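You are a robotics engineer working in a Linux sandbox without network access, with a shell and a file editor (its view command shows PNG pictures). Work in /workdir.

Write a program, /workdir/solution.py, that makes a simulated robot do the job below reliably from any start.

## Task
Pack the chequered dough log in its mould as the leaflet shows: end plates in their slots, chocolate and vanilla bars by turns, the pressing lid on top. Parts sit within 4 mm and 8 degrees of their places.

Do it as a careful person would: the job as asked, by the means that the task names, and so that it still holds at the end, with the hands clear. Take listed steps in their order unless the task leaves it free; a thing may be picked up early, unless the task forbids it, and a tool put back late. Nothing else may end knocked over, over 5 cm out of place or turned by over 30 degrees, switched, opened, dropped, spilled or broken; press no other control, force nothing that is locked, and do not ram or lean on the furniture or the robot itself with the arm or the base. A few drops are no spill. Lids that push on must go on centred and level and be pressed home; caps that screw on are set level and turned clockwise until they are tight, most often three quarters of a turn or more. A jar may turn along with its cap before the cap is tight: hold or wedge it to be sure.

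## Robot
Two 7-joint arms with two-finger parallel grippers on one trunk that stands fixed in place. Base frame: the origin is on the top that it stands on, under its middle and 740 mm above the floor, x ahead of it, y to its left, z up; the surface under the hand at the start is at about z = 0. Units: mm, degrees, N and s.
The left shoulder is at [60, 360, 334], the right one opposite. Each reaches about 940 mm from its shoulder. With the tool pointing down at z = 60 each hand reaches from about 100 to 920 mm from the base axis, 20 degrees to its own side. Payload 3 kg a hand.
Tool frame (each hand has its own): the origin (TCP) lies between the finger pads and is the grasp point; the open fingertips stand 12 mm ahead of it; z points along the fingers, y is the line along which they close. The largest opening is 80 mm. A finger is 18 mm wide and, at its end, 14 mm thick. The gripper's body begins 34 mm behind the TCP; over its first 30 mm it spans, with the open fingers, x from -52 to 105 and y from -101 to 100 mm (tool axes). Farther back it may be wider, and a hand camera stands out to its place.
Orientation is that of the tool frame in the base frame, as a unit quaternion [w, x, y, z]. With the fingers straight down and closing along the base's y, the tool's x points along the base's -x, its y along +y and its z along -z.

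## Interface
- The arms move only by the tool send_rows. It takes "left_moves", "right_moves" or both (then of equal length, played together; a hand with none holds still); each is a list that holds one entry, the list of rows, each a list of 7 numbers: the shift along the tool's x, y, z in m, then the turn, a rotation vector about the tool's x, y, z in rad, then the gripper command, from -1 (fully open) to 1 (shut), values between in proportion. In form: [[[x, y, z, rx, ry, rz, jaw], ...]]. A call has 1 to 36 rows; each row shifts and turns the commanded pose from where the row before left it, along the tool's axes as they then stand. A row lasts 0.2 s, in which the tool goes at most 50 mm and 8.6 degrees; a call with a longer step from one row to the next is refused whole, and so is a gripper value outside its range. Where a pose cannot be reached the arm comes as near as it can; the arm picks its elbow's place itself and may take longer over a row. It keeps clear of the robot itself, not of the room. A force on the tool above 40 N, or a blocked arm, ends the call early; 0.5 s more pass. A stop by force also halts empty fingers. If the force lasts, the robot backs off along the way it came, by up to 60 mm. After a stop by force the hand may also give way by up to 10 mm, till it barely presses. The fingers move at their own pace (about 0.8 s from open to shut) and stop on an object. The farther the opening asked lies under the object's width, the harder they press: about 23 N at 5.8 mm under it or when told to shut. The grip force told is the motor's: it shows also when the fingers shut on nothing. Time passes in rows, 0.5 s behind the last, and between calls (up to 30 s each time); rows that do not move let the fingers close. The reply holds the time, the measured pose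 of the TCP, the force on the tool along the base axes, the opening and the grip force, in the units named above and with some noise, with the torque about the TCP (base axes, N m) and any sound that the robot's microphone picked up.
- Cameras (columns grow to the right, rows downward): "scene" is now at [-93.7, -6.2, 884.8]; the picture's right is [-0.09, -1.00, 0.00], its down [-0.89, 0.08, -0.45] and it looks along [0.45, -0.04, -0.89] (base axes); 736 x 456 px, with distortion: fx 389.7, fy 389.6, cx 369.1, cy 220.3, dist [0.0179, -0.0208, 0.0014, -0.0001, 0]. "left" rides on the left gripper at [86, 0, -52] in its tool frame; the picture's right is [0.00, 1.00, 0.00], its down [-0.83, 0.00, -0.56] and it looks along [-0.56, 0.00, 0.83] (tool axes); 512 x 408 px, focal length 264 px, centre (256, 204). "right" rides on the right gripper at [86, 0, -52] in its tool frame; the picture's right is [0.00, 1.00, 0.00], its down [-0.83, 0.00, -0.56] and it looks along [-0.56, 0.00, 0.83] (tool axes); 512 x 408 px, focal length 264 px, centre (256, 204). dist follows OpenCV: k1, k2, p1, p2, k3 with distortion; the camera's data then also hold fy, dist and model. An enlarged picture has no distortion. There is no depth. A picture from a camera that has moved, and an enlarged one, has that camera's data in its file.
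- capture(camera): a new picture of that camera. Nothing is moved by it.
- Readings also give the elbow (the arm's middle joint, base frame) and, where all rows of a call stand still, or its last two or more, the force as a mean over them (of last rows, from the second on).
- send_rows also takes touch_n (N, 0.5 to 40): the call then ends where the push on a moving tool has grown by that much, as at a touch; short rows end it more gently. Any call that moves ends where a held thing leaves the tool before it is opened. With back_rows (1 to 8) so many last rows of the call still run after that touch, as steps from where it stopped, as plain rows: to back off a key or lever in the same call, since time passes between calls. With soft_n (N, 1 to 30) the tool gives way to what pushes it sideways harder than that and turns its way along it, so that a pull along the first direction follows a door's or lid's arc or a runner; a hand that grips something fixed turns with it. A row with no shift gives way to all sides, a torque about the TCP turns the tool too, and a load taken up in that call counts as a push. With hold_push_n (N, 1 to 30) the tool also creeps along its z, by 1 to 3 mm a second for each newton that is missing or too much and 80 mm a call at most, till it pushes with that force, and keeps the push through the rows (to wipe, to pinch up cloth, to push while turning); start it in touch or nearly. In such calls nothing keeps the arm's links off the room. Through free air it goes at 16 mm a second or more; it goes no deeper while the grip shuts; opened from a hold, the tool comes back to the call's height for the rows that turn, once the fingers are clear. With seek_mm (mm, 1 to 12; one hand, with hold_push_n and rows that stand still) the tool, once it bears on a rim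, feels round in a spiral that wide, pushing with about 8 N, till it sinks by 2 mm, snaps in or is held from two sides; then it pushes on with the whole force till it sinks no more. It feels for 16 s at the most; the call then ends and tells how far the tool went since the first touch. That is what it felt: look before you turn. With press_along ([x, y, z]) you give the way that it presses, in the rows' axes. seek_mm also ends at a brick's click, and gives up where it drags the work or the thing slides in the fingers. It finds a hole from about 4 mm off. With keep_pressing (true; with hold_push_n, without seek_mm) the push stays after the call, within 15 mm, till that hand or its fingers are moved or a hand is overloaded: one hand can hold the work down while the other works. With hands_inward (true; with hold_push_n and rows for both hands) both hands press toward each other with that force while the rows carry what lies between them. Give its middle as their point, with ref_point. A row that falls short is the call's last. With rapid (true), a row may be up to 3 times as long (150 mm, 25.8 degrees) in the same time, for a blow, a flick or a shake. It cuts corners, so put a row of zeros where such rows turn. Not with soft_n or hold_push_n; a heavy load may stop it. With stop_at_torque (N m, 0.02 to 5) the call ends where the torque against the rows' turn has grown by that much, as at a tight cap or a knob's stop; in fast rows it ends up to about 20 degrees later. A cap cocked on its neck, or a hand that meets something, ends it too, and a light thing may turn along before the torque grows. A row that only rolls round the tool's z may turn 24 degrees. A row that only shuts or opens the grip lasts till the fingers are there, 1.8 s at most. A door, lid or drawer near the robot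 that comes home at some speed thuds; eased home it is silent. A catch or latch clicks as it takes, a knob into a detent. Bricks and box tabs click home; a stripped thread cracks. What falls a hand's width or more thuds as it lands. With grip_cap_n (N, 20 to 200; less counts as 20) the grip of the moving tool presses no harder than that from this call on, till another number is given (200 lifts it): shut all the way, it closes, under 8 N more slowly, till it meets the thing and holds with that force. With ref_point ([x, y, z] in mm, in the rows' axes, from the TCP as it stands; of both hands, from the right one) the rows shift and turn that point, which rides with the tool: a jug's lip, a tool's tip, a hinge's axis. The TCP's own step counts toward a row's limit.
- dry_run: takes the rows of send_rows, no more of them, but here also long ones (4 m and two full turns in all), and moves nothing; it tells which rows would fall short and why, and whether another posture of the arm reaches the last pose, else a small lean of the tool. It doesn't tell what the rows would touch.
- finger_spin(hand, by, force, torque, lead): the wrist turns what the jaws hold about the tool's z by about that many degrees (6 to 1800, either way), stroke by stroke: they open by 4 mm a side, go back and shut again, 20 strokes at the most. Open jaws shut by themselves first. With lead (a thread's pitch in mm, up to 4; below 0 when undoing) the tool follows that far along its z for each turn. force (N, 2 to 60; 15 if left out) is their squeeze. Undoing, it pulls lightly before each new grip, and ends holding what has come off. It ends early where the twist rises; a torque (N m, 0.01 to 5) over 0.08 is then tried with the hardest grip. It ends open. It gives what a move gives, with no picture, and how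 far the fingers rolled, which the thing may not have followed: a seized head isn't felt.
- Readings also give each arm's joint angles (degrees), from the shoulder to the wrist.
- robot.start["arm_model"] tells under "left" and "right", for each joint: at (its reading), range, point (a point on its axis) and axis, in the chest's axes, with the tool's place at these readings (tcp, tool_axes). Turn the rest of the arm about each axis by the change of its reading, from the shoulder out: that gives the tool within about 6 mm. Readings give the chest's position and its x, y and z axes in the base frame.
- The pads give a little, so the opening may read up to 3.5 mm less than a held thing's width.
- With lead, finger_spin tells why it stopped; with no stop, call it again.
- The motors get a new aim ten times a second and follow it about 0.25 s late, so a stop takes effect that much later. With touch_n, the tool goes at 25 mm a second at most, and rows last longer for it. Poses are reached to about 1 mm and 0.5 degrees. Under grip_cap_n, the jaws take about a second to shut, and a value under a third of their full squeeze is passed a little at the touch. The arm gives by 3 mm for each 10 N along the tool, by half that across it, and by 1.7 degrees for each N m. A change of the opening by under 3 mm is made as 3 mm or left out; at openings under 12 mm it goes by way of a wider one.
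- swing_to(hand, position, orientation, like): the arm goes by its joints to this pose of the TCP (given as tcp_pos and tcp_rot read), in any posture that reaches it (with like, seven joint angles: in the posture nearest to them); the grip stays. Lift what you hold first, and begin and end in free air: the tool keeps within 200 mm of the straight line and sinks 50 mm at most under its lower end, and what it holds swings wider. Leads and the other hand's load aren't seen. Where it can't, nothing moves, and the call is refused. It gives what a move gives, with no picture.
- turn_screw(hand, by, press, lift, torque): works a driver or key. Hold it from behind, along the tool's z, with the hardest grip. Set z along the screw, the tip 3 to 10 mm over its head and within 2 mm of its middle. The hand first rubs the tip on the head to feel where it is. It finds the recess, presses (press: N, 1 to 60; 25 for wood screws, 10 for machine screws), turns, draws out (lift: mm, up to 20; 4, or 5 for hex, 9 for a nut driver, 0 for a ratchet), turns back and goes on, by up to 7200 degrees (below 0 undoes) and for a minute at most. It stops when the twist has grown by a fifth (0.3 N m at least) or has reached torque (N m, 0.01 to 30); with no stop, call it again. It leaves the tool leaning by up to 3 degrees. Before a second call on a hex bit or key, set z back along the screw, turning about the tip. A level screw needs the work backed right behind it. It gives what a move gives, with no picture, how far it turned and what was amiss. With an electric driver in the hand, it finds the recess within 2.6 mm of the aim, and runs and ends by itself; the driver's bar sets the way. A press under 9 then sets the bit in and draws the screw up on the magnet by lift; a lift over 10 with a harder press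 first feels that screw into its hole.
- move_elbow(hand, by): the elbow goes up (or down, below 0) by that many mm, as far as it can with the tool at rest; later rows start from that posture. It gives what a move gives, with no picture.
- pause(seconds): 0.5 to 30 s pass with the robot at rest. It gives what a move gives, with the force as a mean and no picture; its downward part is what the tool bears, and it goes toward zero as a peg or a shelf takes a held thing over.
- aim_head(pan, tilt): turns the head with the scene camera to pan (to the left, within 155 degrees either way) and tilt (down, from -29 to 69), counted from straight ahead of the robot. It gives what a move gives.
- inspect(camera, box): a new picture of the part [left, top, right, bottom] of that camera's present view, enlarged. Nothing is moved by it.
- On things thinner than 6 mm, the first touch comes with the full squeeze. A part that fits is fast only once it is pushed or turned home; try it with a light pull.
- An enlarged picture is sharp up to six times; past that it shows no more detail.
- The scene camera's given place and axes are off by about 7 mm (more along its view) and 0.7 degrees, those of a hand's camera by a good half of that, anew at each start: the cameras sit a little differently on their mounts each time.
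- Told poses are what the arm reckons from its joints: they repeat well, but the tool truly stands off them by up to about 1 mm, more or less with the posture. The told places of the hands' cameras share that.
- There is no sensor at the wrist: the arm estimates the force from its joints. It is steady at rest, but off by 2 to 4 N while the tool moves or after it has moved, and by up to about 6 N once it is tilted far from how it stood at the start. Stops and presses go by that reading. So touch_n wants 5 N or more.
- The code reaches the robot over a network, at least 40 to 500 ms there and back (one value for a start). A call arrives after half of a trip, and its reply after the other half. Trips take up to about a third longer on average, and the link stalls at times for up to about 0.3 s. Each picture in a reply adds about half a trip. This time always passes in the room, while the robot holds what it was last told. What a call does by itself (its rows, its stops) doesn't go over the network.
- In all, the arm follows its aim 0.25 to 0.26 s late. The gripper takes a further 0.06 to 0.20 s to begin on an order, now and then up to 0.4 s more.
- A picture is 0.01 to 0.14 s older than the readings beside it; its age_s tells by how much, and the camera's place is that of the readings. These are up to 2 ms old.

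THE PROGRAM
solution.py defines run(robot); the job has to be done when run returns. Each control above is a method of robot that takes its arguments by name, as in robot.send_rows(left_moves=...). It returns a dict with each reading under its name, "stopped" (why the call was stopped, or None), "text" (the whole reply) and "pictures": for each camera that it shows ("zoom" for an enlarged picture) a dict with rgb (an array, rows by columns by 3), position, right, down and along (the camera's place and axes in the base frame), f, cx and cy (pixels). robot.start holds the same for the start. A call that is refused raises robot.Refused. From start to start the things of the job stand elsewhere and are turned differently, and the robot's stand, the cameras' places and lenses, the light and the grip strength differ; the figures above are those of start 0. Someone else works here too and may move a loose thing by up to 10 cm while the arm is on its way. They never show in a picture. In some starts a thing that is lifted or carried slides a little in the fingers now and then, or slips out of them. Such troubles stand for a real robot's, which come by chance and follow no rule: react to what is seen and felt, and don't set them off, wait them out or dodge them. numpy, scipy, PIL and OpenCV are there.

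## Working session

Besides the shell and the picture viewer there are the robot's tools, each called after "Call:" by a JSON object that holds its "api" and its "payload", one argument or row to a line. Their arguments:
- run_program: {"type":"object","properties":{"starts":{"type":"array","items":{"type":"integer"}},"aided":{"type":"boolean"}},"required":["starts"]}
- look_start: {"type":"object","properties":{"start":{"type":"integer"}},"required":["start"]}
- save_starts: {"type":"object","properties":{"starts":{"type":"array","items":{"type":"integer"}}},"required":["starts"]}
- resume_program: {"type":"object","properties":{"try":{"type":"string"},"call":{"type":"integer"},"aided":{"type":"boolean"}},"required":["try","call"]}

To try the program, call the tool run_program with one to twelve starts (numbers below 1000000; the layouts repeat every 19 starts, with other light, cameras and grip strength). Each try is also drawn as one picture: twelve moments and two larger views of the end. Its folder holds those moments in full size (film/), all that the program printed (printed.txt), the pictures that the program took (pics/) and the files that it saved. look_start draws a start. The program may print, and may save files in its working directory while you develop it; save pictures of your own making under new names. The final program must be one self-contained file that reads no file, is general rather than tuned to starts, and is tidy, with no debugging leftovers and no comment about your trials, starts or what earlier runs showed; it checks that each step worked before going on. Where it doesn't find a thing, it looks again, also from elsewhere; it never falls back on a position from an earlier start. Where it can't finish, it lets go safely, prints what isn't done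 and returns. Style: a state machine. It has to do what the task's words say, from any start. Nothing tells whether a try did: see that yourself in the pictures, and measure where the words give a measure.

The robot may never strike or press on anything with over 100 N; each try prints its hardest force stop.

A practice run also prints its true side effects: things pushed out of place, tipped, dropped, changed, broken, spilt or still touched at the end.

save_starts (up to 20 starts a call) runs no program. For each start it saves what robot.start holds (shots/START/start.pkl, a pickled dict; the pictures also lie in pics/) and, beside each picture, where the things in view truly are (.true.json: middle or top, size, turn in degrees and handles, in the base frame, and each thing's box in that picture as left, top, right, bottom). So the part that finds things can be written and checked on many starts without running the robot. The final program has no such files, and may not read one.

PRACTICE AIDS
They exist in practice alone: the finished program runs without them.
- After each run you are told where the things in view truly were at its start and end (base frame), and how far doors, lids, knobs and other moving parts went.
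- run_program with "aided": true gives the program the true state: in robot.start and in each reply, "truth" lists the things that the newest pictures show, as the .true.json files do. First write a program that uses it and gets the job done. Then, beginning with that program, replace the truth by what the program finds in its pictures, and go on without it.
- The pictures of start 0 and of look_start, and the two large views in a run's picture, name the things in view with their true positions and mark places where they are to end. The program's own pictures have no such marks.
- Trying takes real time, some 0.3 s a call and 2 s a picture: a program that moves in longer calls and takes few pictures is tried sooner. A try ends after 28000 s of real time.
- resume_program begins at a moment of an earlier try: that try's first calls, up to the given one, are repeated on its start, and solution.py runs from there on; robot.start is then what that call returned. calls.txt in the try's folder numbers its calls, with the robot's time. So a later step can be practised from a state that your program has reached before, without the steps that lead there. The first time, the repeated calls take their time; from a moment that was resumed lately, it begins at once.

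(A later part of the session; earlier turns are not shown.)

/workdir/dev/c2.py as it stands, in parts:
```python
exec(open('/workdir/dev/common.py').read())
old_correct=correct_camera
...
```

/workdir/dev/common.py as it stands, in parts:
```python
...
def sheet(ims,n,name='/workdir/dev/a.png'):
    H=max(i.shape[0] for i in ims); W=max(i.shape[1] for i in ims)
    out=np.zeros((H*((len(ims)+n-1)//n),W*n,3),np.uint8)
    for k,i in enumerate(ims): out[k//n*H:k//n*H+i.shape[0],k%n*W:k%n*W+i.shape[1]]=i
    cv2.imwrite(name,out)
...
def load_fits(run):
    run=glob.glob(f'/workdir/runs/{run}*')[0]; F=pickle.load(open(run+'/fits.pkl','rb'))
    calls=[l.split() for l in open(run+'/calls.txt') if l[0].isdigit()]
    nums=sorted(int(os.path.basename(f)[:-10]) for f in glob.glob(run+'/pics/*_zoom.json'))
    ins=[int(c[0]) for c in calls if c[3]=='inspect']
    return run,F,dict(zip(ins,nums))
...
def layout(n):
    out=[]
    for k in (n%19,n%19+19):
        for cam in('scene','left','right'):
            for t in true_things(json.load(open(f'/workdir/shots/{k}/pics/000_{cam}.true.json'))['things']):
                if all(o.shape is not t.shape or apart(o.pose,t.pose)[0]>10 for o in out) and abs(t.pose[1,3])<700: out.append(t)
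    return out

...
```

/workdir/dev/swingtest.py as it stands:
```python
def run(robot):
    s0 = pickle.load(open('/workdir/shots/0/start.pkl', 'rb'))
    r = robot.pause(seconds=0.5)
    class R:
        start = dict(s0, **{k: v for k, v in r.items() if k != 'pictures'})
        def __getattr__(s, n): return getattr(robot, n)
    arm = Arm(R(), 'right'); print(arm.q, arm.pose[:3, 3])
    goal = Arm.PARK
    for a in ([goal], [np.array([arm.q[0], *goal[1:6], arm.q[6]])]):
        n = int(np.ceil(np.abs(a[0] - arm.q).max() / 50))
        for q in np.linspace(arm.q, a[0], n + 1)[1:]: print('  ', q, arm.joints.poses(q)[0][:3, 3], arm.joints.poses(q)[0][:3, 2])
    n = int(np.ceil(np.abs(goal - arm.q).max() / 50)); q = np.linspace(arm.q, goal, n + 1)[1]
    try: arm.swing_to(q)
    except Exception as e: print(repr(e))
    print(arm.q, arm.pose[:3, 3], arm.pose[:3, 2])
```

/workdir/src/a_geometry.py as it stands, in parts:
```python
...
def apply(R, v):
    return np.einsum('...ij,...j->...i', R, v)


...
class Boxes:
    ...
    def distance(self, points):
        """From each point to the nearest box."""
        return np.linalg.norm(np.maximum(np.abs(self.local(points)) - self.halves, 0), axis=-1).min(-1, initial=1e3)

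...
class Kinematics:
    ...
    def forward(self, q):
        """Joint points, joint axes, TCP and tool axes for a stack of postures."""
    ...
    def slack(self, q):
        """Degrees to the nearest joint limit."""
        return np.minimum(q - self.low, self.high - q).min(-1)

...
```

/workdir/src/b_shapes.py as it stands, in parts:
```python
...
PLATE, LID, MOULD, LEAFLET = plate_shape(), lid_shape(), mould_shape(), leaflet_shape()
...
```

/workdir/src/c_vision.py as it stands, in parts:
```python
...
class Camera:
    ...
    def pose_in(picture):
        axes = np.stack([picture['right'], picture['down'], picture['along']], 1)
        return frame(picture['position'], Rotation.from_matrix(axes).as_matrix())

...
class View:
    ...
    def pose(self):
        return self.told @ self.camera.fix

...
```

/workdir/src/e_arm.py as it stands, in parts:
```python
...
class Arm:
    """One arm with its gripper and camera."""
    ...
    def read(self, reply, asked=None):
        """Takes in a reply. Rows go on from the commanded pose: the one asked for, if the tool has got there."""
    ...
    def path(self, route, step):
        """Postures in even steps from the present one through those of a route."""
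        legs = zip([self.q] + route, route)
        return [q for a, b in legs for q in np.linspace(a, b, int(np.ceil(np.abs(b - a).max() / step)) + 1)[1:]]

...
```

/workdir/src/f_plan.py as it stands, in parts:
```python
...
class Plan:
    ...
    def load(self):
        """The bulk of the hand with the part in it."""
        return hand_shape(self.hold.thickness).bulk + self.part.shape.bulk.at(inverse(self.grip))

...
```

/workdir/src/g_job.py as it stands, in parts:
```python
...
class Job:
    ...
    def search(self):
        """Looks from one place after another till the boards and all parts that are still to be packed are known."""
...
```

Call:
{"api": "run_program", "payload": {
  "starts": [1000,1001,1002,1003,1004,1005,1006,1007,1008,1009,1010,1011]
}}

```text
start 1000: the program ran to its end; ended at 731 s after 461 calls; force stops 0; side effects: none; picture: runs/042_start1000/film.png
truly, at the start (base frame, mm): chocolate dough bar middle [249.0, 284.0, 19.0], turned 69.0 degrees; vanilla dough bar middle [258.0, -208.0, 19.0], turned -34.0 degrees; chocolate dough bar middle [262.0, 152.0, 19.0], turned -6.0 degrees; vanilla dough bar middle [290.0, -283.0, 19.0], turned 0.0 degrees; chocolate dough bar middle [362.0, 204.0, 19.0], turned -93.0 degrees; vanilla dough bar middle [290.0, -337.0, 19.0], turned 0.0 degrees; chocolate dough bar middle [421.0, 245.0, 19.0], turned 89.0 degrees; vanilla dough bar middle [224.0, -420.0, 18.0], turned -138.0 degrees; chocolate dough bar middle [488.0, 134.0, 19.0], turned -79.0 degrees; end plate middle [400.0, -365.0, 51.0], turned -90.0 degrees; end plate middle [460.0, -365.0, 51.0], turned -90.0 degrees; pressing lid middle [449.0, -221.0, 28.0], turned 155.0 degrees; leaflet middle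 [636.0, -101.0, 133.0], turned -92.0 degrees; mould parts board middle [360.0, -310.0, 12.0], turned -90.0 degrees; log mould middle [370.0, -50.0, 43.0], turned -90.0 degrees; barrel cap middle [360.0, -610.0, 13.0], turned -90.0 degrees
truly, at the end (base frame, mm): chocolate dough bar middle [351.0, -51.0, 65.0], turned 90.0 degrees; vanilla dough bar middle [353.0, -51.0, 47.0], turned -90.0 degrees; vanilla dough bar middle [389.0, -51.0, 47.0], turned 90.0 degrees; chocolate dough bar middle [352.0, -51.0, 29.0], turned -90.0 degrees; end plate middle [370.0, -115.0, 61.0], turned 0.0 degrees; end plate middle [370.0, 14.0, 61.0], turned -180.0 degrees; pressing lid middle [370.0, -50.0, 92.0], turned 90.0 degrees
setback in approach: the left arm finds no way
the log is packed

start 1001: the program ran to its end; ended at 774 s after 527 calls; force stops 0; side effects: none; picture: runs/042_start1001/film.png
truly, at the start (base frame, mm): chocolate dough bar middle [235.0, 311.0, 19.0], turned 131.0 degrees; vanilla dough bar middle [301.0, -101.0, 19.0], turned 135.0 degrees; chocolate dough bar middle [314.0, 354.0, 19.0], turned -86.0 degrees; vanilla dough bar middle [306.0, -187.0, 19.0], turned -4.0 degrees; chocolate dough bar middle [364.0, 358.0, 19.0], turned -86.0 degrees; vanilla dough bar middle [301.0, -241.0, 19.0], turned -4.0 degrees; chocolate dough bar middle [414.0, 362.0, 19.0], turned -86.0 degrees; vanilla dough bar middle [254.0, -327.0, 17.0], turned -25.0 degrees; chocolate dough bar middle [438.0, 267.0, 19.0], turned -3.0 degrees; end plate middle [409.0, -277.0, 51.0], turned -94.0 degrees; end plate middle [469.0, -282.0, 51.0], turned -94.0 degrees; pressing lid middle [447.0, -141.0, 28.0], turned -147.0 degrees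; mould parts board middle [373.0, -220.0, 12.0], turned -94.0 degrees; leaflet middle [625.0, 79.0, 133.0], turned -90.0 degrees; dough bar board middle [364.0, 358.0, 5.0], turned -86.0 degrees; log mould middle [370.0, 50.0, 43.0], turned -90.0 degrees
truly, at the end (base frame, mm): chocolate dough bar middle [351.0, 51.0, 65.0], turned 90.0 degrees; vanilla dough bar middle [352.0, 51.0, 47.0], turned 90.0 degrees; chocolate dough bar middle [371.0, 50.0, 47.0], turned 90.0 degrees; chocolate dough bar middle [389.0, 52.0, 65.0], turned -90.0 degrees; chocolate dough bar middle [352.0, 49.0, 29.0], turned -89.0 degrees; chocolate dough bar middle [388.0, 50.0, 29.0], turned -89.0 degrees; end plate middle [369.0, -15.0, 61.0], turned 0.0 degrees; end plate middle [370.0, 115.0, 61.0], turned -180.0 degrees; pressing lid middle [370.0, 50.0, 92.0], turned -90.0 degrees
setback in approach: the left arm finds no way
setback in grasp: stopped in row 5 (right hand): the held thing left the tool; the commanded pose is now the measured one
the log is packed

start 1002: the program ran to its end; ended at 733 s after 457 calls; force stops 0; side effects: none; picture: runs/042_start1002/film.png
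truly, at the start (base frame, mm): chocolate dough bar middle [256.0, 284.0, 19.0], turned -123.0 degrees; vanilla dough bar middle [238.0, -219.0, 19.0], turned 156.0 degrees; chocolate dough bar middle [312.0, 197.0, 19.0], turned -96.0 degrees; vanilla dough bar middle [290.0, -283.0, 19.0], turned 0.0 degrees; chocolate dough bar middle [361.0, 192.0, 19.0], turned -96.0 degrees; vanilla dough bar middle [298.0, -339.0, 19.0], turned 176.0 degrees; chocolate dough bar middle [411.0, 186.0, 19.0], turned -96.0 degrees; vanilla dough bar middle [255.0, -426.0, 18.0], turned -103.0 degrees; chocolate dough bar middle [501.0, 233.0, 18.0], turned -142.0 degrees; end plate middle [400.0, -365.0, 51.0], turned -90.0 degrees; end plate middle [460.0, -365.0, 51.0], turned -90.0 degrees; pressing lid middle [446.0, -226.0, 28.0], turned 9.0 degrees; mould parts board middle [360.0, -310.0, 12.0], turned -90.0 degrees; leaflet middle [636.0, -65.0, 133.0], turned -88.0 degrees; log mould middle [370.0, -50.0, 43.0], turned -90.0 degrees; dough bar board middle [361.0, 192.0, 5.0], turned -96.0 degrees
truly, at the end (base frame, mm): chocolate dough bar middle [351.0, -49.0, 65.0], turned -90.0 degrees; chocolate dough bar middle [351.0, -50.0, 29.0], turned -90.0 degrees; vanilla dough bar middle [351.0, -51.0, 47.0], turned -90.0 degrees; chocolate dough bar middle [389.0, -50.0, 65.0], turned 90.0 degrees; end plate middle [370.0, -115.0, 61.0], turned 0.0 degrees; end plate middle [370.0, 14.0, 61.0], turned 0.0 degrees; pressing lid middle [369.0, -50.0, 92.0], turned 90.0 degrees
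the log is packed

start 1003: the program ran to its end; ended at 783 s after 476 calls; force stops 0; side effects: none; picture: runs/042_start1003/film.png
truly, at the start (base frame, mm): chocolate dough bar middle [191.0, 244.0, 18.0], turned 74.0 degrees; vanilla dough bar middle [184.0, -35.0, 9.0], turned 4.0 degrees; chocolate dough bar middle [243.0, 401.0, 19.0], turned -55.0 degrees; vanilla dough bar middle [252.0, -137.0, 19.0], turned 1.0 degrees; chocolate dough bar middle [295.0, 288.0, 19.0], turned 150.0 degrees; vanilla dough bar middle [264.0, -191.0, 19.0], turned -169.0 degrees; chocolate dough bar middle [373.0, 434.0, 19.0], turned 73.0 degrees; vanilla dough bar middle [189.0, -255.0, 18.0], turned 22.0 degrees; chocolate dough bar middle [419.0, 281.0, 19.0], turned -102.0 degrees; end plate middle [364.0, -216.0, 51.0], turned -89.0 degrees; end plate middle [424.0, -215.0, 51.0], turned -89.0 degrees; pressing lid middle [394.0, -67.0, 28.0], turned 25.0 degrees; leaflet middle [580.0, 85.0, 133.0], turned -90.0 degrees; dough bar board middle [308.0, 369.0, 5.0], turned -86.0 degrees; log mould middle [320.0, 100.0, 43.0], turned -90.0 degrees; mould parts board middle [323.0, -162.0, 12.0], turned -89.0 degrees
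truly, at the end (base frame, mm): chocolate dough bar middle [301.0, 99.0, 65.0], turned 91.0 degrees; chocolate dough bar middle [339.0, 101.0, 29.0], turned 90.0 degrees; chocolate dough bar middle [302.0, 100.0, 29.0], turned 90.0 degrees; vanilla dough bar middle [301.0, 102.0, 47.0], turned -90.0 degrees; chocolate dough bar middle [320.0, 101.0, 47.0], turned -90.0 degrees; end plate middle [320.0, 35.0, 61.0], turned 0.0 degrees; end plate middle [319.0, 164.0, 61.0], turned 0.0 degrees; pressing lid middle [319.0, 100.0, 92.0], turned 90.0 degrees
the log is packed

start 1004: the program ran to its end; ended at 991 s after 564 calls; force stops 0; side effects: none; picture: runs/042_start1004/film.png
truly, at the start (base frame, mm): chocolate dough bar middle [247.0, 354.0, 19.0], turned 98.0 degrees; vanilla dough bar middle [309.0, -181.0, 19.0], turned -6.0 degrees; chocolate dough bar middle [310.0, 258.0, 19.0], turned -98.0 degrees; vanilla dough bar middle [303.0, -234.0, 19.0], turned -6.0 degrees; chocolate dough bar middle [367.0, 256.0, 19.0], turned -89.0 degrees; vanilla dough bar middle [297.0, -287.0, 19.0], turned -6.0 degrees; chocolate dough bar middle [419.0, 260.0, 19.0], turned -105.0 degrees; vanilla dough bar middle [216.0, -363.0, 17.0], turned 49.0 degrees; chocolate dough bar middle [472.0, 244.0, 19.0], turned -104.0 degrees; end plate middle [403.0, -327.0, 51.0], turned -96.0 degrees; end plate middle [463.0, -334.0, 51.0], turned -96.0 degrees; pressing lid middle [448.0, -204.0, 28.0], turned 117.0 degrees; leaflet middle [632.0, 33.0, 133.0], turned -89.0 degrees; dough bar board middle [359.0, 251.0, 5.0], turned -98.0 degrees; mould parts board middle [370.0, -268.0, 12.0], turned -96.0 degrees; log mould middle [370.0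, 0.0, 43.0], turned -90.0 degrees
truly, at the end (base frame, mm): chocolate dough bar middle [353.0, 1.0, 65.0], turned 90.0 degrees; vanilla dough bar middle [351.0, -1.0, 47.0], turned 90.0 degrees; chocolate dough bar middle [351.0, 1.0, 29.0], turned -90.0 degrees; vanilla dough bar middle [370.0, -1.0, 29.0], turned 90.0 degrees; chocolate dough bar middle [389.0, 0.0, 29.0], turned 90.0 degrees; chocolate dough bar middle [389.0, 2.0, 65.0], turned -90.0 degrees; end plate middle [370.0, -65.0, 61.0], turned 0.0 degrees; end plate middle [370.0, 64.0, 61.0], turned 180.0 degrees; pressing lid middle [370.0, 0.0, 92.0], turned 90.0 degrees
setback in close_in: the chocolate bar is no longer where it was
setback in approach: the left arm finds no way
setback in approach: the right arm finds no way
the log is packed

start 1005: the program ran to its end; ended at 1101 s after 614 calls; force stops 0; side effects: none; picture: runs/042_start1005/film.png
truly, at the start (base frame, mm): chocolate dough bar middle [243.0, 230.0, 19.0], turned -109.0 degrees; vanilla dough bar middle [290.0, -130.0, 19.0], turned 0.0 degrees; chocolate dough bar middle [287.0, 370.0, 19.0], turned -110.0 degrees; vanilla dough bar middle [249.0, -172.0, 19.0], turned -8.0 degrees; chocolate dough bar middle [368.0, 327.0, 19.0], turned -93.0 degrees; vanilla dough bar middle [232.0, -246.0, 19.0], turned 165.0 degrees; chocolate dough bar middle [430.0, 265.0, 19.0], turned 61.0 degrees; vanilla dough bar middle [315.0, -315.0, 19.0], turned 18.0 degrees; chocolate dough bar middle [499.0, 400.0, 19.0], turned 38.0 degrees; end plate middle [400.0, -265.0, 51.0], turned -90.0 degrees; end plate middle [460.0, -265.0, 51.0], turned -90.0 degrees; pressing lid middle [398.0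, -116.0, 28.0], turned -85.0 degrees; leaflet middle [632.0, 17.0, 133.0], turned -87.0 degrees; mould parts board middle [360.0, -210.0, 12.0], turned -90.0 degrees; log mould middle [370.0, 50.0, 43.0], turned -90.0 degrees; dough bar board middle [368.0, 327.0, 5.0], turned -93.0 degrees
truly, at the end (base frame, mm): chocolate dough bar middle [351.0, 51.0, 65.0], turned -90.0 degrees; vanilla dough bar middle [351.0, 50.0, 47.0], turned -90.0 degrees; chocolate dough bar middle [352.0, 50.0, 29.0], turned 90.0 degrees; chocolate dough bar middle [389.0, 50.0, 29.0], turned -90.0 degrees; end plate middle [371.0, -14.0, 61.0], turned 0.0 degrees; end plate middle [370.0, 115.0, 61.0], turned 0.0 degrees; pressing lid middle [370.0, 49.0, 92.0], turned -90.0 degrees
setback in bring: the chocolate bar has slipped
the log is packed

start 1006: the program ran to its end; ended at 712 s after 459 calls; force stops 0; side effects: none; picture: runs/042_start1006/film.png
truly, at the start (base frame, mm): chocolate dough bar middle [205.0, 240.0, 9.0], turned -87.0 degrees; vanilla dough bar middle [238.0, -237.0, 19.0], turned -110.0 degrees; chocolate dough bar middle [312.0, 189.0, 19.0], turned -86.0 degrees; vanilla dough bar middle [284.0, -315.0, 19.0], turned 13.0 degrees; chocolate dough bar middle [362.0, 192.0, 19.0], turned -86.0 degrees; vanilla dough bar middle [296.0, -367.0, 19.0], turned 13.0 degrees; chocolate dough bar middle [412.0, 195.0, 19.0], turned -86.0 degrees; vanilla dough bar middle [308.0, -419.0, 19.0], turned 13.0 degrees; chocolate dough bar middle [456.0, 231.0, 19.0], turned 101.0 degrees; end plate middle [409.0, -369.0, 51.0], turned -77.0 degrees; end plate middle [468.0, -355.0, 51.0], turned -77.0 degrees; pressing lid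 middle [433.0, -278.0, 28.0], turned 12.0 degrees; leaflet middle [638.0, 7.0, 133.0], turned -86.0 degrees; mould parts board middle [358.0, -325.0, 12.0], turned -77.0 degrees; dough bar board middle [362.0, 192.0, 5.0], turned -86.0 degrees; barrel cap middle [360.0, -610.0, 13.0], turned -90.0 degrees
truly, at the end (base frame, mm): chocolate dough bar middle [351.0, -49.0, 65.0], turned -90.0 degrees; vanilla dough bar middle [389.0, -51.0, 47.0], turned 90.0 degrees; vanilla dough bar middle [351.0, -51.0, 47.0], turned -90.0 degrees; chocolate dough bar middle [352.0, -50.0, 29.0], turned -90.0 degrees; end plate middle [370.0, -114.0, 61.0], turned 0.0 degrees; end plate middle [370.0, 15.0, 61.0], turned 0.0 degrees; pressing lid middle [370.0, -50.0, 92.0], turned 90.0 degrees
setback in approach: the left hand has no room at the vanilla bar
the log is packed

start 1007: the program ran to its end; ended at 677 s after 459 calls; force stops 0; side effects: none; picture: runs/042_start1007/film.png
truly, at the start (base frame, mm): chocolate dough bar middle [262.0, 254.0, 19.0], turned -74.0 degrees; vanilla dough bar middle [292.0, -94.0, 19.0], turned -18.0 degrees; chocolate dough bar middle [319.0, 328.0, 19.0], turned -94.0 degrees; vanilla dough bar middle [274.0, -172.0, 19.0], turned -4.0 degrees; chocolate dough bar middle [372.0, 232.0, 19.0], turned -180.0 degrees; vanilla dough bar middle [271.0, -226.0, 19.0], turned -4.0 degrees; chocolate dough bar middle [419.0, 321.0, 19.0], turned -94.0 degrees; vanilla dough bar middle [259.0, -312.0, 19.0], turned 88.0 degrees; chocolate dough bar middle [488.0, 198.0, 18.0], turned 99.0 degrees; end plate middle [379.0, -261.0, 51.0], turned -94.0 degrees; end plate middle [439.0, -265.0, 51.0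], turned -94.0 degrees; pressing lid middle [418.0, -175.0, 28.0], turned 167.0 degrees; leaflet middle [656.0, 74.0, 133.0], turned -91.0 degrees; mould parts board middle [342.0, -203.0, 12.0], turned -94.0 degrees; dough bar board middle [369.0, 324.0, 5.0], turned -94.0 degrees; log mould middle [370.0, 50.0, 43.0], turned -90.0 degrees
truly, at the end (base frame, mm): chocolate dough bar middle [370.0, 48.0, 47.0], turned -90.0 degrees; chocolate dough bar middle [352.0, 50.0, 65.0], turned -90.0 degrees; vanilla dough bar middle [352.0, 51.0, 47.0], turned -91.0 degrees; chocolate dough bar middle [352.0, 51.0, 29.0], turned 90.0 degrees; end plate middle [371.0, -15.0, 61.0], turned 0.0 degrees; end plate middle [371.0, 115.0, 61.0], turned -180.0 degrees; pressing lid middle [370.0, 49.0, 92.0], turned 90.0 degrees
the log is packed

start 1008: the program ran to its end; ended at 732 s after 442 calls; force stops 0; side effects: none; picture: runs/042_start1008/film.png
truly, at the start (base frame, mm): chocolate dough bar middle [220.0, 239.0, 18.0], turned 108.0 degrees; vanilla dough bar middle [261.0, -195.0, 18.0], turned -73.0 degrees; chocolate dough bar middle [303.0, 222.0, 19.0], turned -95.0 degrees; vanilla dough bar middle [305.0, -285.0, 19.0], turned -3.0 degrees; chocolate dough bar middle [365.0, 269.0, 19.0], turned -102.0 degrees; vanilla dough bar middle [302.0, -339.0, 19.0], turned -3.0 degrees; chocolate dough bar middle [403.0, 212.0, 19.0], turned -95.0 degrees; vanilla dough bar middle [322.0, -422.0, 19.0], turned -177.0 degrees; chocolate dough bar middle [471.0, 280.0, 19.0], turned 79.0 degrees; end plate middle [411.0, -373.0, 51.0], turned -93.0 degrees; end plate middle [471.0, -376.0, 51.0], turned -93.0 degrees; pressing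 lid middle [445.0, -265.0, 28.0], turned -3.0 degrees; leaflet middle [642.0, 10.0, 133.0], turned -86.0 degrees; mould parts board middle [374.0, -316.0, 12.0], turned -93.0 degrees; log mould middle [370.0, -50.0, 43.0], turned -90.0 degrees; dough bar board middle [353.0, 217.0, 5.0], turned -95.0 degrees
truly, at the end (base frame, mm): chocolate dough bar middle [352.0, -49.0, 65.0], turned 90.0 degrees; vanilla dough bar middle [370.0, -51.0, 29.0], turned 90.0 degrees; vanilla dough bar middle [352.0, -50.0, 47.0], turned 90.0 degrees; chocolate dough bar middle [351.0, -52.0, 29.0], turned -90.0 degrees; chocolate dough bar middle [389.0, -50.0, 29.0], turned -90.0 degrees; end plate middle [371.0, -115.0, 61.0], turned 0.0 degrees; end plate middle [371.0, 14.0, 61.0], turned -180.0 degrees; pressing lid middle [369.0, -50.0, 92.0], turned 90.0 degrees
the log is packed

start 1009: the program ran to its end; ended at 776 s after 488 calls; force stops 0; side effects: none; picture: runs/042_start1009/film.png
truly, at the start (base frame, mm): chocolate dough bar middle [270.0, 112.0, 9.0], turned -176.0 degrees; vanilla dough bar middle [222.0, -207.0, 19.0], turned -166.0 degrees; chocolate dough bar middle [304.0, 244.0, 19.0], turned -84.0 degrees; vanilla dough bar middle [289.0, -280.0, 19.0], turned 3.0 degrees; chocolate dough bar middle [353.0, 249.0, 19.0], turned -84.0 degrees; vanilla dough bar middle [291.0, -334.0, 19.0], turned 3.0 degrees; chocolate dough bar middle [384.0, 270.0, 19.0], turned -84.0 degrees; vanilla dough bar middle [222.0, -423.0, 9.0], turned -90.0 degrees; chocolate dough bar middle [462.0, 260.0, 19.0], turned -84.0 degrees; end plate middle [402.0, -357.0, 51.0], turned -87.0 degrees; end plate middle [462.0, -354.0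, 51.0], turned -87.0 degrees; pressing lid middle [400.0, -227.0, 28.0], turned 95.0 degrees; mould parts board middle [360.0, -304.0, 12.0], turned -87.0 degrees; leaflet middle [639.0, -42.0, 133.0], turned -96.0 degrees; barrel cap middle [360.0, -610.0, 13.0], turned -90.0 degrees; dough bar board middle [353.0, 249.0, 5.0], turned -84.0 degrees
truly, at the end (base frame, mm): vanilla dough bar middle [351.0, -50.0, 47.0], turned 90.0 degrees; chocolate dough bar middle [352.0, -49.0, 29.0], turned -90.0 degrees; chocolate dough bar middle [351.0, -49.0, 65.0], turned -90.0 degrees; chocolate dough bar middle [389.0, -51.0, 29.0], turned 90.0 degrees; end plate middle [370.0, -115.0, 61.0], turned 0.0 degrees; end plate middle [369.0, 15.0, 61.0], turned 0.0 degrees; pressing lid middle [371.0, -50.0, 92.0], turned 90.0 degrees
setback in approach: the right hand has no room at the vanilla bar
the log is packed

start 1010: the program ran to its end; ended at 1126 s after 592 calls; force stops 0; side effects: none; picture: runs/042_start1010/film.png
truly, at the start (base frame, mm): chocolate dough bar middle [204.0, 248.0, 9.0], turned -106.0 degrees; vanilla dough bar middle [255.0, -296.0, 18.0], turned 81.0 degrees; chocolate dough bar middle [297.0, 142.0, 19.0], turned -97.0 degrees; vanilla dough bar middle [306.0, -386.0, 19.0], turned 1.0 degrees; chocolate dough bar middle [346.0, 136.0, 19.0], turned -97.0 degrees; vanilla dough bar middle [307.0, -440.0, 19.0], turned 1.0 degrees; chocolate dough bar middle [396.0, 130.0, 19.0], turned -97.0 degrees; vanilla dough bar middle [308.0, -493.0, 19.0], turned 1.0 degrees; chocolate dough bar middle [402.0, 22.0, 19.0], turned -28.0 degrees; end plate middle [418.0, -465.0, 51.0], turned -89.0 degrees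; end plate middle [478.0, -464.0, 51.0], turned -89.0 degrees; pressing lid middle [443.0, -354.0, 28.0], turned 1.0 degrees; leaflet middle [635.0, -212.0, 133.0], turned -92.0 degrees; mould parts board middle [376.0, -411.0, 12.0], turned -89.0 degrees; log mould middle [370.0, -150.0, 43.0], turned -90.0 degrees; dough bar board middle [346.0, 136.0, 5.0], turned -97.0 degrees
truly, at the end (base frame, mm): chocolate dough bar middle [352.0, -148.0, 65.0], turned -90.0 degrees; vanilla dough bar middle [389.0, -151.0, 47.0], turned 90.0 degrees; chocolate dough bar middle [352.0, -151.0, 29.0], turned -90.0 degrees; vanilla dough bar middle [351.0, -151.0, 47.0], turned 90.0 degrees; end plate middle [371.0, -215.0, 61.0], turned 0.0 degrees; end plate middle [371.0, -85.0, 61.0], turned -180.0 degrees; pressing lid middle [370.0, -150.0, 92.0], turned 90.0 degrees
setback in lower: the vanilla bar has slid too far in the fingers
the log is packed

start 1011: the program ran to its end; ended at 655 s after 443 calls; force stops 0; side effects: none; picture: runs/042_start1011/film.png
truly, at the start (base frame, mm): chocolate dough bar middle [223.0, 182.0, 18.0], turned 91.0 degrees; vanilla dough bar middle [253.0, -107.0, 19.0], turned 172.0 degrees; chocolate dough bar middle [285.0, 294.0, 19.0], turned -121.0 degrees; vanilla dough bar middle [281.0, -175.0, 19.0], turned 6.0 degrees; chocolate dough bar middle [350.0, 306.0, 19.0], turned -89.0 degrees; vanilla dough bar middle [286.0, -229.0, 19.0], turned 6.0 degrees; chocolate dough bar middle [392.0, 227.0, 19.0], turned 94.0 degrees; vanilla dough bar middle [228.0, -329.0, 17.0], turned -138.0 degrees; chocolate dough bar middle [485.0, 327.0, 18.0], turned -131.0 degrees; end plate middle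 [398.0, -246.0, 51.0], turned -84.0 degrees; end plate middle [458.0, -240.0, 51.0], turned -84.0 degrees; pressing lid middle [416.0, -134.0, 28.0], turned 6.0 degrees; leaflet middle [646.0, 25.0, 133.0], turned -92.0 degrees; log mould middle [370.0, 50.0, 43.0], turned -90.0 degrees; mould parts board middle [353.0, -195.0, 12.0], turned -84.0 degrees; dough bar board middle [350.0, 306.0, 5.0], turned -89.0 degrees
truly, at the end (base frame, mm): chocolate dough bar middle [352.0, 51.0, 65.0], turned -90.0 degrees; vanilla dough bar middle [351.0, 50.0, 47.0], turned -90.0 degrees; chocolate dough bar middle [352.0, 50.0, 29.0], turned 90.0 degrees; chocolate dough bar middle [389.0, 50.0, 29.0], turned 90.0 degrees; end plate middle [370.0, -14.0, 61.0], turned 0.0 degrees; end plate middle [369.0, 115.0, 61.0], turned 0.0 degrees; pressing lid middle [370.0, 50.0, 92.0], turned 90.0 degrees
setback in grasp: the chocolate bar has slipped
the log is packed
```

View /workdir/runs/042_start1005/film.png

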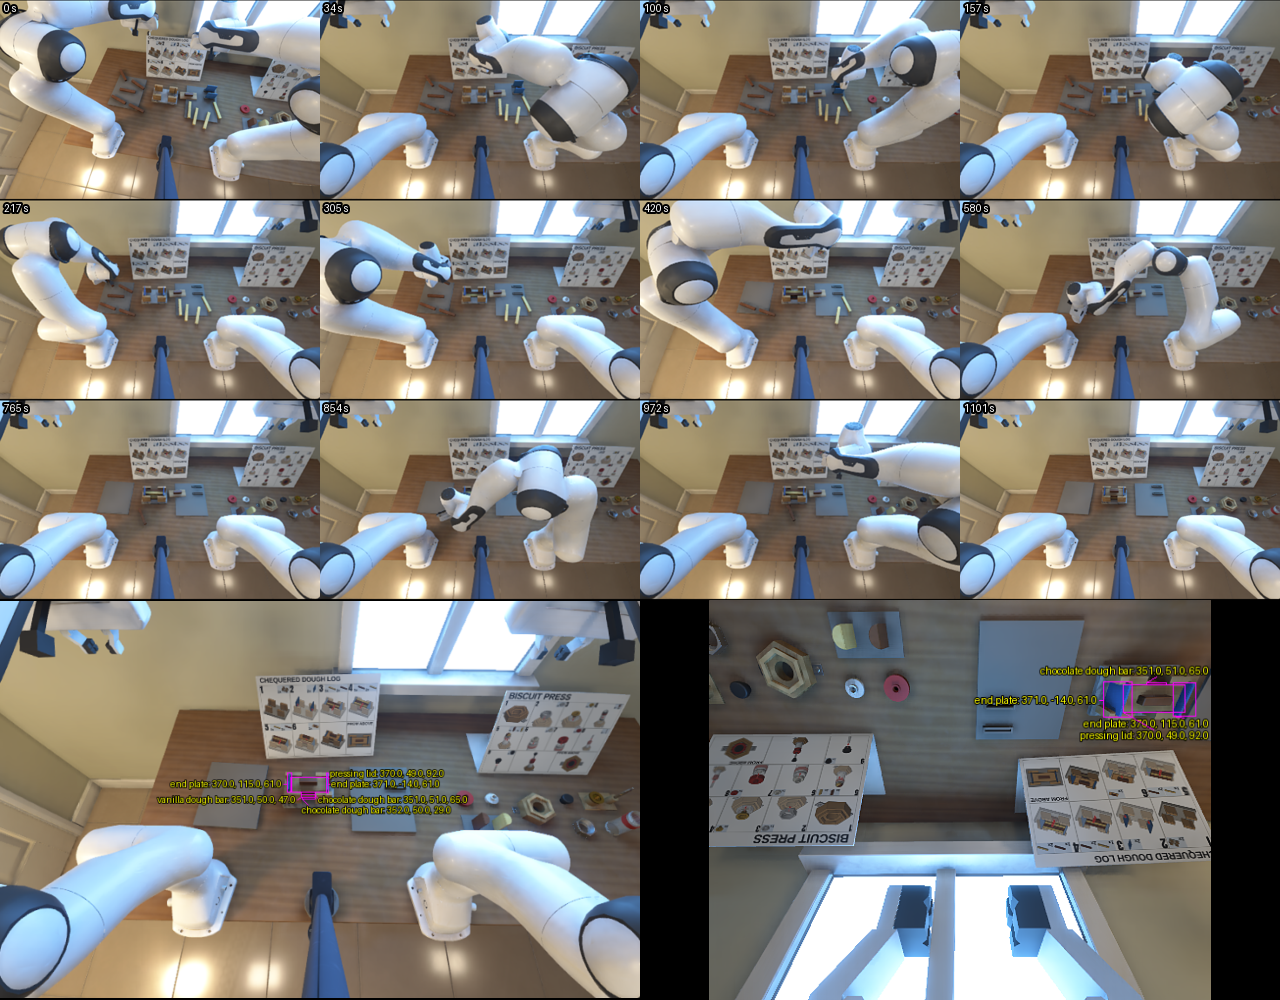

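```bash
cd /workdir; ls runs/042_start1005 runs/042_start1005/film; head -5 runs/042_start1005/calls.txt
```

```text
runs/042_start1005:
calls.txt
film
film.png
pics
printed.txt
solution.py

runs/042_start1005/film:
00_0s.png
01_34s.png
02_100s.png
03_157s.png
04_217s.png
05_305s.png
06_420s.png
07_580s.png
08_765s.png
09_854s.png
10_972s.png
11_1101s.png
1 1.6 s swing_to
2 3.3 s swing_to
3 5.5 s swing_to
4 6.8 s aim_head
5 7.1 s capture
```

```bash
cd /workdir; export OMP_NUM_THREADS=1 OPENBLAS_NUM_THREADS=1; cat > dev/sheet.py <<'EOF'
exec(open('/workdir/dev/common.py').read())
rows=[]
for run in sorted(glob.glob(f'/workdir/runs/{sys.argv[1]}_*')):
    n=int(run.split('start')[1]); m=[t for t in layout(n) if t.shape is MOULD][0].pose[:3,3]
    fs=[]
    for f in sorted(glob.glob(run+'/pics/*_zoom.json')):
        p=json.load(open(f)); c=np.array(p['position'])
        if abs(c[2]-252)<3 and np.linalg.norm((c-m)[:2])<110 and abs(p['along'][2]+0.83)<0.02: fs.append(f)
    fs=fs[::-1][1::2][::-1]
    ims=[cv2.resize(cv2.imread(fs[k][:-4]+'png'),(200,160),interpolation=cv2.INTER_AREA) for k in (-8,-5,-2,-1)]
    cv2.putText(ims[0],str(n),(2,14),0,.5,(0,255,255),2); rows+=ims
sheet(rows,8)
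EOF
python dev/sheet.py 042
```

```text
(no output)
```

View /workdir/dev/a.png

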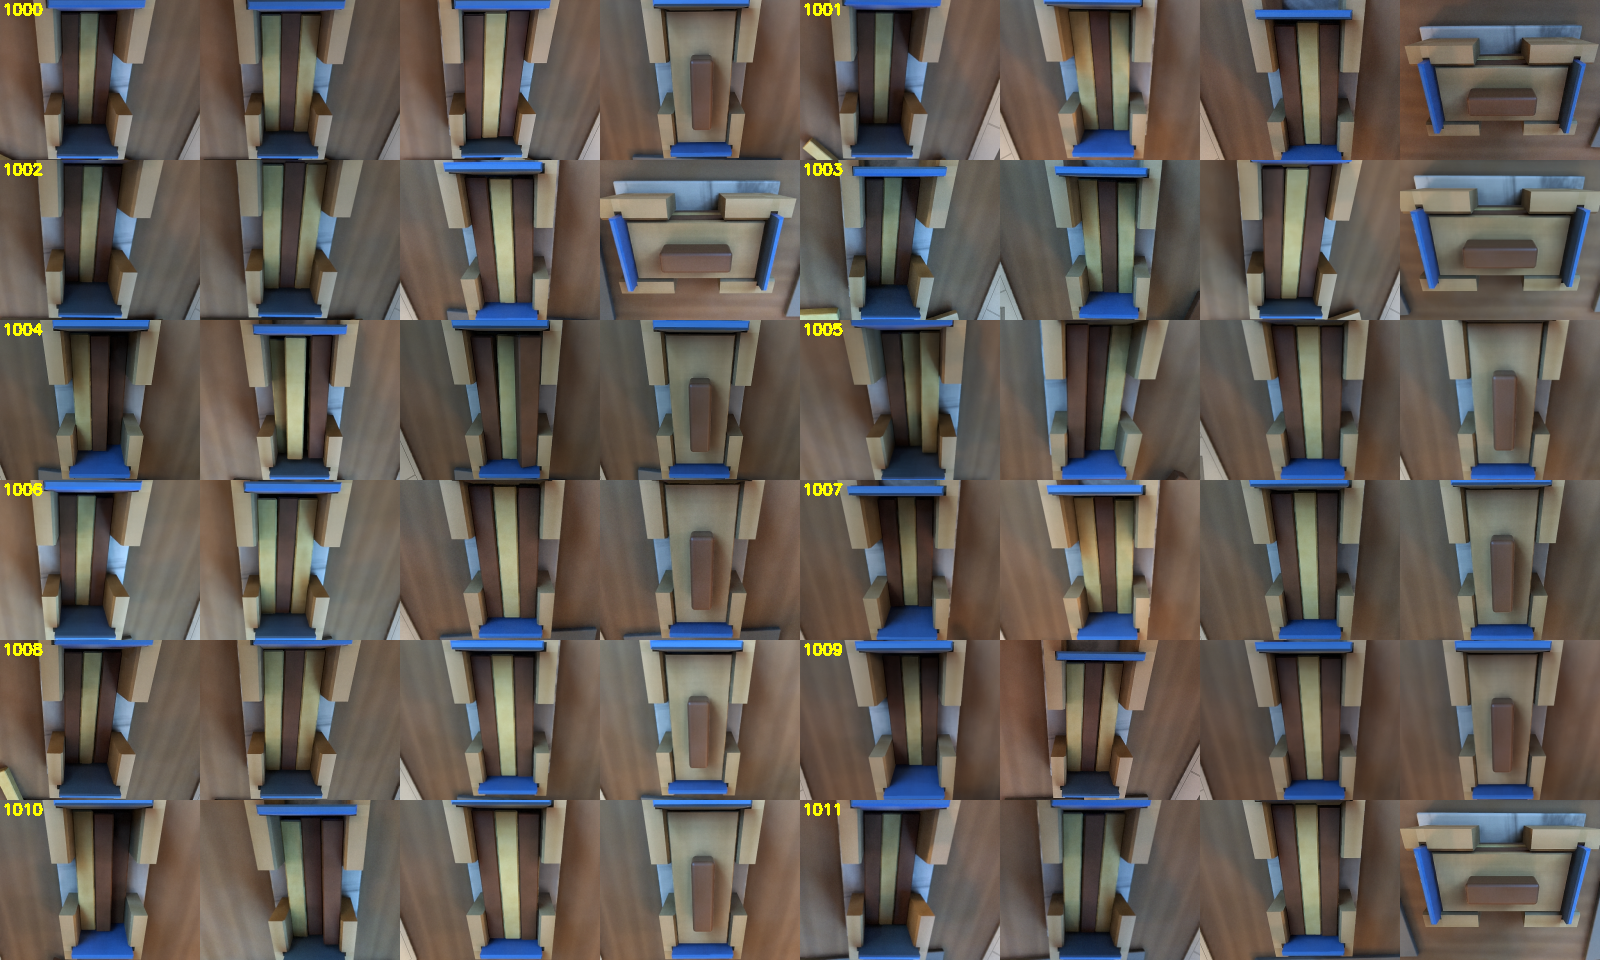

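```bash
cd /workdir; export OMP_NUM_THREADS=1 OPENBLAS_NUM_THREADS=1; cat > dev/sheet1.py <<'EOF'
exec(open('/workdir/dev/common.py').read())
rows=[]
for name in sys.argv[1:]:
    run=glob.glob(f'/workdir/runs/{name}*')[0]
    n=int(run.split('start')[1]); m=[t for t in layout(n) if t.shape is MOULD][0].pose[:3,3]
    fs=[]
    for f in sorted(glob.glob(run+'/pics/*_zoom.json')):
        p=json.load(open(f)); c=np.array(p['position'])
        if abs(c[2]-252)<3 and np.linalg.norm((c-m)[:2])<150 and abs(p['along'][2]+0.83)<0.02: fs.append(f)
    fs=fs[::-1][1::2][::-1][-16:]
    ims=[cv2.putText(cv2.resize(cv2.imread(f[:-4]+'png'),(200,160),interpolation=cv2.INTER_AREA),f'{n}:'+os.path.basename(f)[:3],(2,14),0,.5,(0,255,255),2) for f in fs]
    rows+=ims+[ims[0]*0]*(-len(ims)%8)
sheet(rows,8)
EOF
python dev/sheet1.py 042_start1004 042_start1005 042_start1010
cat > dev/k5.py <<'EOF'
exec(open('/workdir/dev/common.py').read())
import re
class Rb: start=pickle.load(open('shots/0/start.pkl','rb'))
arms={h:Arm(Rb,h) for h in('right','left')}
np.set_printoptions(precision=0)
def terms(arm,q):
    points,_,tcp,tool=arm.joints.forward(q)
    limbs = np.stack([points[:, 6], points[:, 5], (points[:, 5] + points[:, 3]) / 2, points[:, 3]], 1)
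    balls = np.concatenate([limbs, tcp[:, None] + apply(tool[:, None], arm.HAND_ENDS)], 1)
    o=(arm.other_arm.distance(balls)-arm.RADII)[0]
    c=np.min([np.linalg.norm(np.maximum(balls - arm.shoulder*(1,-1,h), (-1e4, -1e4, 0)), axis=-1)[0] - r - arm.RADII for h,r in((1,85),(.35,102))],0)
    own=np.min([np.linalg.norm(np.maximum(balls - arm.shoulder*(1,1,h), (-1e4, -1e4, 0)), axis=-1)[0] - r - arm.RADII for h,r in((1,85),(.35,102))],0)
    mast=np.linalg.norm(np.maximum(balls - (0,0,900), (-1e4, -1e4, 0)), axis=-1)[0]-35-arm.RADII
    return f'other {o.min():.0f}@{o.argmin()} col {c.min():.0f}@{c.argmin()} own {own.min():.0f} mast {mast.min():.0f} slack {arm.joints.slack(q):.0f} tcp {tcp[0]}',min(o.min(),c.min())
for f in sorted(glob.glob('runs/04[01]_*/log.txt')+glob.glob('runs/038_*/log.txt')):
    for l in open(f):
        if 'REFUSED swing' in l:
            d=eval(l[l.index('{'):]); q=np.array(d['like']); print('REF',f[5:17],d['hand'],q,terms(arms[d['hand']],q)[0])
        m=re.search(r'swing (left|right) \[(.*)\]',l)
        if m:
            q=np.array(m[2].split(),float); s,v=terms(arms[m[1]],q)
            if v<75: print('ok ',f[5:17],m[1],q,s)
EOF
python dev/k5.py | sort | cut -c1-170 | head -70
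```

```text
REF 040_start117 right [-40. -89.  72. 158.  73.  95.  61.] other 292@3 col 342@2 own 101 mast 42 slack 10 tcp [ 336. -176.  220.]
REF 040_start117 right [-40. -89.  72. 158.  73.  95.  61.] other 292@3 col 342@2 own 101 mast 42 slack 10 tcp [ 336. -176.  220.]
REF 040_start117 right [-40. -89.  72. 158.  73.  95.  61.] other 292@3 col 342@2 own 101 mast 42 slack 10 tcp [ 336. -176.  220.]
REF 040_start120 left [  75.   31.    0.   98.   -0.   78. -106.] other 25@1 col 44@4 own 182 mast 72 slack 68 tcp [ 202. -192.  159.]
REF 040_start120 left [  75.   39.    0.   87.   -0.  113. -106.] other 31@0 col 54@1 own 182 mast 70 slack 60 tcp [ 184. -114.  189.]
REF 040_start120 left [  75.   39.    0.   87.   -0.  113. -106.] other 31@0 col 54@1 own 182 mast 70 slack 60 tcp [ 184. -114.  189.]
REF 041_start126 left [ 71.  39.   4.  84.  -0.  63. -65.] other 48@7 col 51@0 own 182 mast 83 slack 60 tcp [ 245. -311.  177.]
REF 041_start126 left [ 71.  42.   5.  79.  -0.  49. -65.] other 48@1 col 47@5 own 182 mast 79 slack 57 tcp [ 255. -382.  201.]
REF 041_start126 left [ 71.  42.   5.  79.  -0.  49. -65.] other 48@1 col 47@5 own 182 mast 79 slack 57 tcp [ 255. -382.  201.]
REF 041_start127 left [  62.   50.   24.   67.  -34.   86. -117.] other 43@1 col 46@1 own 182 mast 96 slack 49 tcp [ 279. -304.  175.]
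REF 041_start127 left [  62.   53.   22.   67.  -31.   94. -117.] other 58@1 col 53@1 own 182 mast 99 slack 46 tcp [ 284. -261.  147.]
REF 041_start127 left [  62.   58.   31.   54.  -45.   85. -117.] other 36@1 col 35@1 own 182 mast 87 slack 41 tcp [ 282. -362.  190.]
REF 041_start127 left [  65.   47.   17.   70.  -34.   96. -122.] other 41@1 col 48@1 own 182 mast 87 slack 52 tcp [ 298. -250.  190.]
REF 041_start127 left [  65.   52.   16.   66.  -25.   93. -122.] other 56@1 col 52@1 own 182 mast 88 slack 47 tcp [ 279. -265.  150.]
REF 041_start127 left [  65.   57.   23.   53.  -36.   83. -122.] other 41@1 col 39@1 own 182 mast 78 slack 42 tcp [ 284. -361.  186.]
REF 041_start130 left [ 72.  30.   3. 101.   1.  37. -59.] other 28@7 col 45@0 own 182 mast 76 slack 69 tcp [ 241. -320.  198.]
REF 041_start130 left [ 72.  30.   3. 101.   1.  37. -59.] other 28@7 col 45@0 own 182 mast 76 slack 69 tcp [ 241. -320.  198.]
REF 041_start130 left [ 72.  30.   3. 101.   1.  37. -59.] other 28@7 col 45@0 own 182 mast 76 slack 69 tcp [ 241. -320.  198.]
REF 041_start130 right [  62.   43.   19.   76.  -10.   52. -107.] other 48@1 col 39@0 own 182 mast 101 slack 56 tcp [241. 394. 224.]
REF 041_start130 right [  62.   43.   19.   76.  -10.   52. -107.] other 48@1 col 39@0 own 182 mast 101 slack 56 tcp [241. 394. 224.]
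REF 041_start130 right [  62.   43.   19.   76.  -10.   52. -107.] other 48@1 col 39@0 own 182 mast 101 slack 56 tcp [241. 394. 224.]
ok  038_start101 left [  75.   51.    1.   56.   -1.   72. -106.] other 53@1 col 52@0 own 182 mast 58 slack 48 tcp [ 255. -396.  230.]
ok  038_start101 left [ 66.  17.   4. 113.  -2.  50.  77.] other 32@8 col 80@8 own 182 mast 91 slack 42 tcp [ 270. -209.  222.]
ok  038_start101 right [  19.   55.   70.   91.  -54.   74. -182.] other 58@7 col 74@7 own 182 mast 206 slack 27 tcp [297. 274. 219.]
ok  038_start101 right [ 71.  21.  -0. 106.   0.  52. -25.] other 29@6 col 70@4 own 182 mast 85 slack 68 tcp [268. 243. 229.]
ok  038_start103 left [  68.   44.    8.   69.   -6.   67. -113.] other 71@1 col 71@0 own 182 mast 87 slack 55 tcp [ 276. -362.  226.]
ok  038_start103 left [  71.   33.    0.   87.   -0.   60. -117.] other 74@1 col 90@0 own 182 mast 96 slack 66 tcp [ 289. -305.  227.]
ok  038_start103 left [ 57.   9.  17. 129. -34.  39.  92.] other 49@0 col 72@7 own 182 mast 76 slack 27 tcp [ 243. -166.  210.]
ok  038_start103 left [64. 46.  8. 67.  4. 70. 78.] other 72@8 col 52@8 own 182 mast 106 slack 41 tcp [ 299. -349.  215.]
ok  038_start103 right [   7.   58.   79.  100.  -59.   75. -164.] other 75@5 col 96@5 own 182 mast 236 slack 41 tcp [313. 231. 226.]
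ok  038_start103 right [ 68.  21.   1. 107.  -1.  52. -13.] other 49@6 col 76@6 own 182 mast 99 slack 67 tcp [288. 229. 221.]
ok  038_start104 left [  49.   28.   24.   91.  -12.   64. -191.] other 45@1 col 68@4 own 182 mast 135 slack 18 tcp [ 305. -273.  272.]
ok  038_start104 left [  68.   26.    6.  100.   -3.   55. -107.] other 54@1 col 64@0 own 182 mast 85 slack 73 tcp [ 248. -269.  216.]
ok  038_start104 left [ 65.   7.   6. 127.  -1.  46.  75.] other 62@8 col 115@5 own 182 mast 85 slack 44 tcp [ 237. -152.  224.]
ok  038_start104 right [  -5.   36.   79.  126.  -47.   46. -167.] other 49@5 col 107@8 own 182 mast 167 slack 42 tcp [239. 178. 222.]
ok  038_start104 right [  25.   46.   58.   91.  -41.   67. -176.] other 61@5 col 61@5 own 182 mast 189 slack 33 tcp [299. 279. 221.]
ok  038_start104 right [ 67.  28.   6.  96.  -3.  56. -15.] other 27@6 col 33@4 own 182 mast 96 slack 71 tcp [266. 282. 223.]
ok  038_start104 right [ 73.  46.  -4.  65.   3.  68. -20.] other 70@1 col 56@6 own 182 mast 79 slack 53 tcp [316. 360. 229.]
ok  038_start106 left [  73.   44.    1.   68.   -1.   67. -118.] other 67@1 col 68@0 own 182 mast 73 slack 55 tcp [ 274. -367.  231.]
ok  038_start106 left [ 62.   9.   6. 124.  -1.  47.  88.] other 50@8 col 107@8 own 182 mast 99 slack 31 tcp [ 269. -155.  225.]
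ok  038_start106 right [  3.  24.  71. 134. -41.  27. -18.] other 38@0 col 97@0 own 182 mast 97 slack 40 tcp [187. 182. 204.]
ok  038_start106 right [  50.   14.   22.  132.  -80.   12. -119.] other 24@0 col 53@8 own 182 mast 93 slack 42 tcp [189. 200. 184.]
ok  038_start106 right [ 62.  17.   7. 114.  -3.  50. -15.] other 45@6 col 96@6 own 182 mast 100 slack 60 tcp [279. 198. 215.]
ok  038_start107 left [  72.   50.    2.   58.   -1.   72. -106.] other 70@1 col 80@0 own 182 mast 73 slack 49 tcp [ 283. -381.  227.]
ok  038_start107 left [ 48.  44.  31.  86.  -4.  40. -70.] other 77@7 col 64@5 own 182 mast 150 slack 55 tcp [ 258. -377.  198.]
ok  038_start107 left [ 65.  23.   4. 103.  -2.  54.  71.] other 56@8 col 80@8 own 182 mast 107 slack 48 tcp [ 296. -242.  227.]
ok  038_start107 left [ 69.  57.   4.  46.  -4.  77. -67.] other 73@1 col 104@7 own 182 mast 84 slack 40 tcp [ 321. -387.  225.]
ok  038_start107 right [ 38.  26.  34. 110.   1.  48.  -1.] other 28@4 col 44@4 own 182 mast 134 slack 64 tcp [247. 236. 198.]
ok  038_start107 right [ 63.  11.   8. 121.  -2.  48. -28.] other 63@4 col 116@0 own 182 mast 85 slack 53 tcp [247. 178. 227.]
ok  038_start109 left [  73.   50.   -1.   58.    1.   72. -112.] other 70@1 col 89@0 own 182 mast 72 slack 49 tcp [ 293. -378.  227.]
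ok  038_start109 left [ 64.  23.   6. 104.  -3.  53.  71.] other 46@8 col 74@8 own 182 mast 104 slack 48 tcp [ 286. -243.  222.]
ok  038_start109 left [ 69.  12.   2. 120.  -0.  48.  45.] other 67@5 col 69@5 own 182 mast 80 slack 54 tcp [ 247. -184.  223.]
ok  038_start109 right [ 66.  16.   3. 114.  -1.  50. -14.] other 42@6 col 91@4 own 182 mast 95 slack 60 tcp [277. 201. 225.]
ok  038_start109 right [76. 38. -4. 83.  3. 59. 13.] other 48@6 col 30@4 own 182 mast 74 slack 61 tcp [271. 328. 199.]
ok  038_start110 left [ 61.   8.   8. 125.  -2.  46.  81.] other 53@8 col 113@8 own 182 mast 95 slack 38 tcp [ 260. -157.  229.]
ok  038_start110 right [ 68.  -6.   7. 146.   1.  41.  70.] other 61@6 col 121@6 own 142 mast 49 slack 28 tcp [175.  68. 207.]
ok  038_start110 right [ 75.  46. -10.  66.   8.  69. -90.] other 73@1 col 130@1 own 182 mast 77 slack 53 tcp [335. 345. 224.]
ok  038_start110 right [ 76.  45.  -3.  71.   2.  64. -53.] other 49@6 col 42@6 own 182 mast 64 slack 54 tcp [268. 362. 199.]
ok  038_start111 left [ 41.  32.  34. 109.  -1.  24. -65.] other 56@7 col 77@0 own 182 mast 128 slack 57 tcp [ 249. -311.  197.]
ok  038_start111 left [ 69.  36.   0.  82.   0.  62. -61.] other 72@1 col 117@0 own 182 mast 100 slack 63 tcp [ 317. -311.  227.]
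ok  038_start111 right [ 25.  38.  54. 122.  40.  -9. 103.] other 48@7 col 67@5 own 182 mast 129 slack 16 tcp [263. 276. 182.]
ok  038_start111 right [ 65.  25.   7. 100.  -4.  55.  -9.] other 35@6 col 43@6 own 182 mast 98 slack 74 tcp [273. 263. 228.]
ok  038_start113 left [  66.   42.   -2.   72.    3.   78. -172.] other 72@1 col 120@4 own 182 mast 111 slack 37 tcp [ 355. -275.  212.]
ok  038_start113 left [ 64.  14.   7. 120.  -3.  36. -36.] other 53@5 col 106@0 own 182 mast 85 slack 54 tcp [ 261. -219.  226.]
ok  038_start113 left [ 72.  43.   0.  70.  -0.  67. -95.] other 69@1 col 87@0 own 182 mast 80 slack 56 tcp [ 291. -353.  228.]
ok  038_start113 left [ 72.  68.  -0.  26.   0.  86. -95.] other 73@1 col 99@1 own 182 mast 73 slack 20 tcp [ 307. -402.  224.]
ok  038_start113 left [66. 42.  5. 73. -4. 65. 85.] other 77@1 col 64@8 own 182 mast 101 slack 34 tcp [ 321. -337.  220.]
ok  038_start113 right [  -3.   67.   89.  131.  -94.   70. -143.] other 27@0 col 45@8 own 182 mast 115 slack 32 tcp [188. 181. 188.]
ok  038_start113 right [ 31.  14.  42. 125.  -2.  39. -51.] other 57@0 col 104@0 own 182 mast 104 slack 49 tcp [220. 192. 217.]
ok  038_start113 right [ 69.  14.  -0. 117.   0.  49. -25.] other 54@6 col 113@6 own 182 mast 90 slack 57 tcp [271. 189. 224.]
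```

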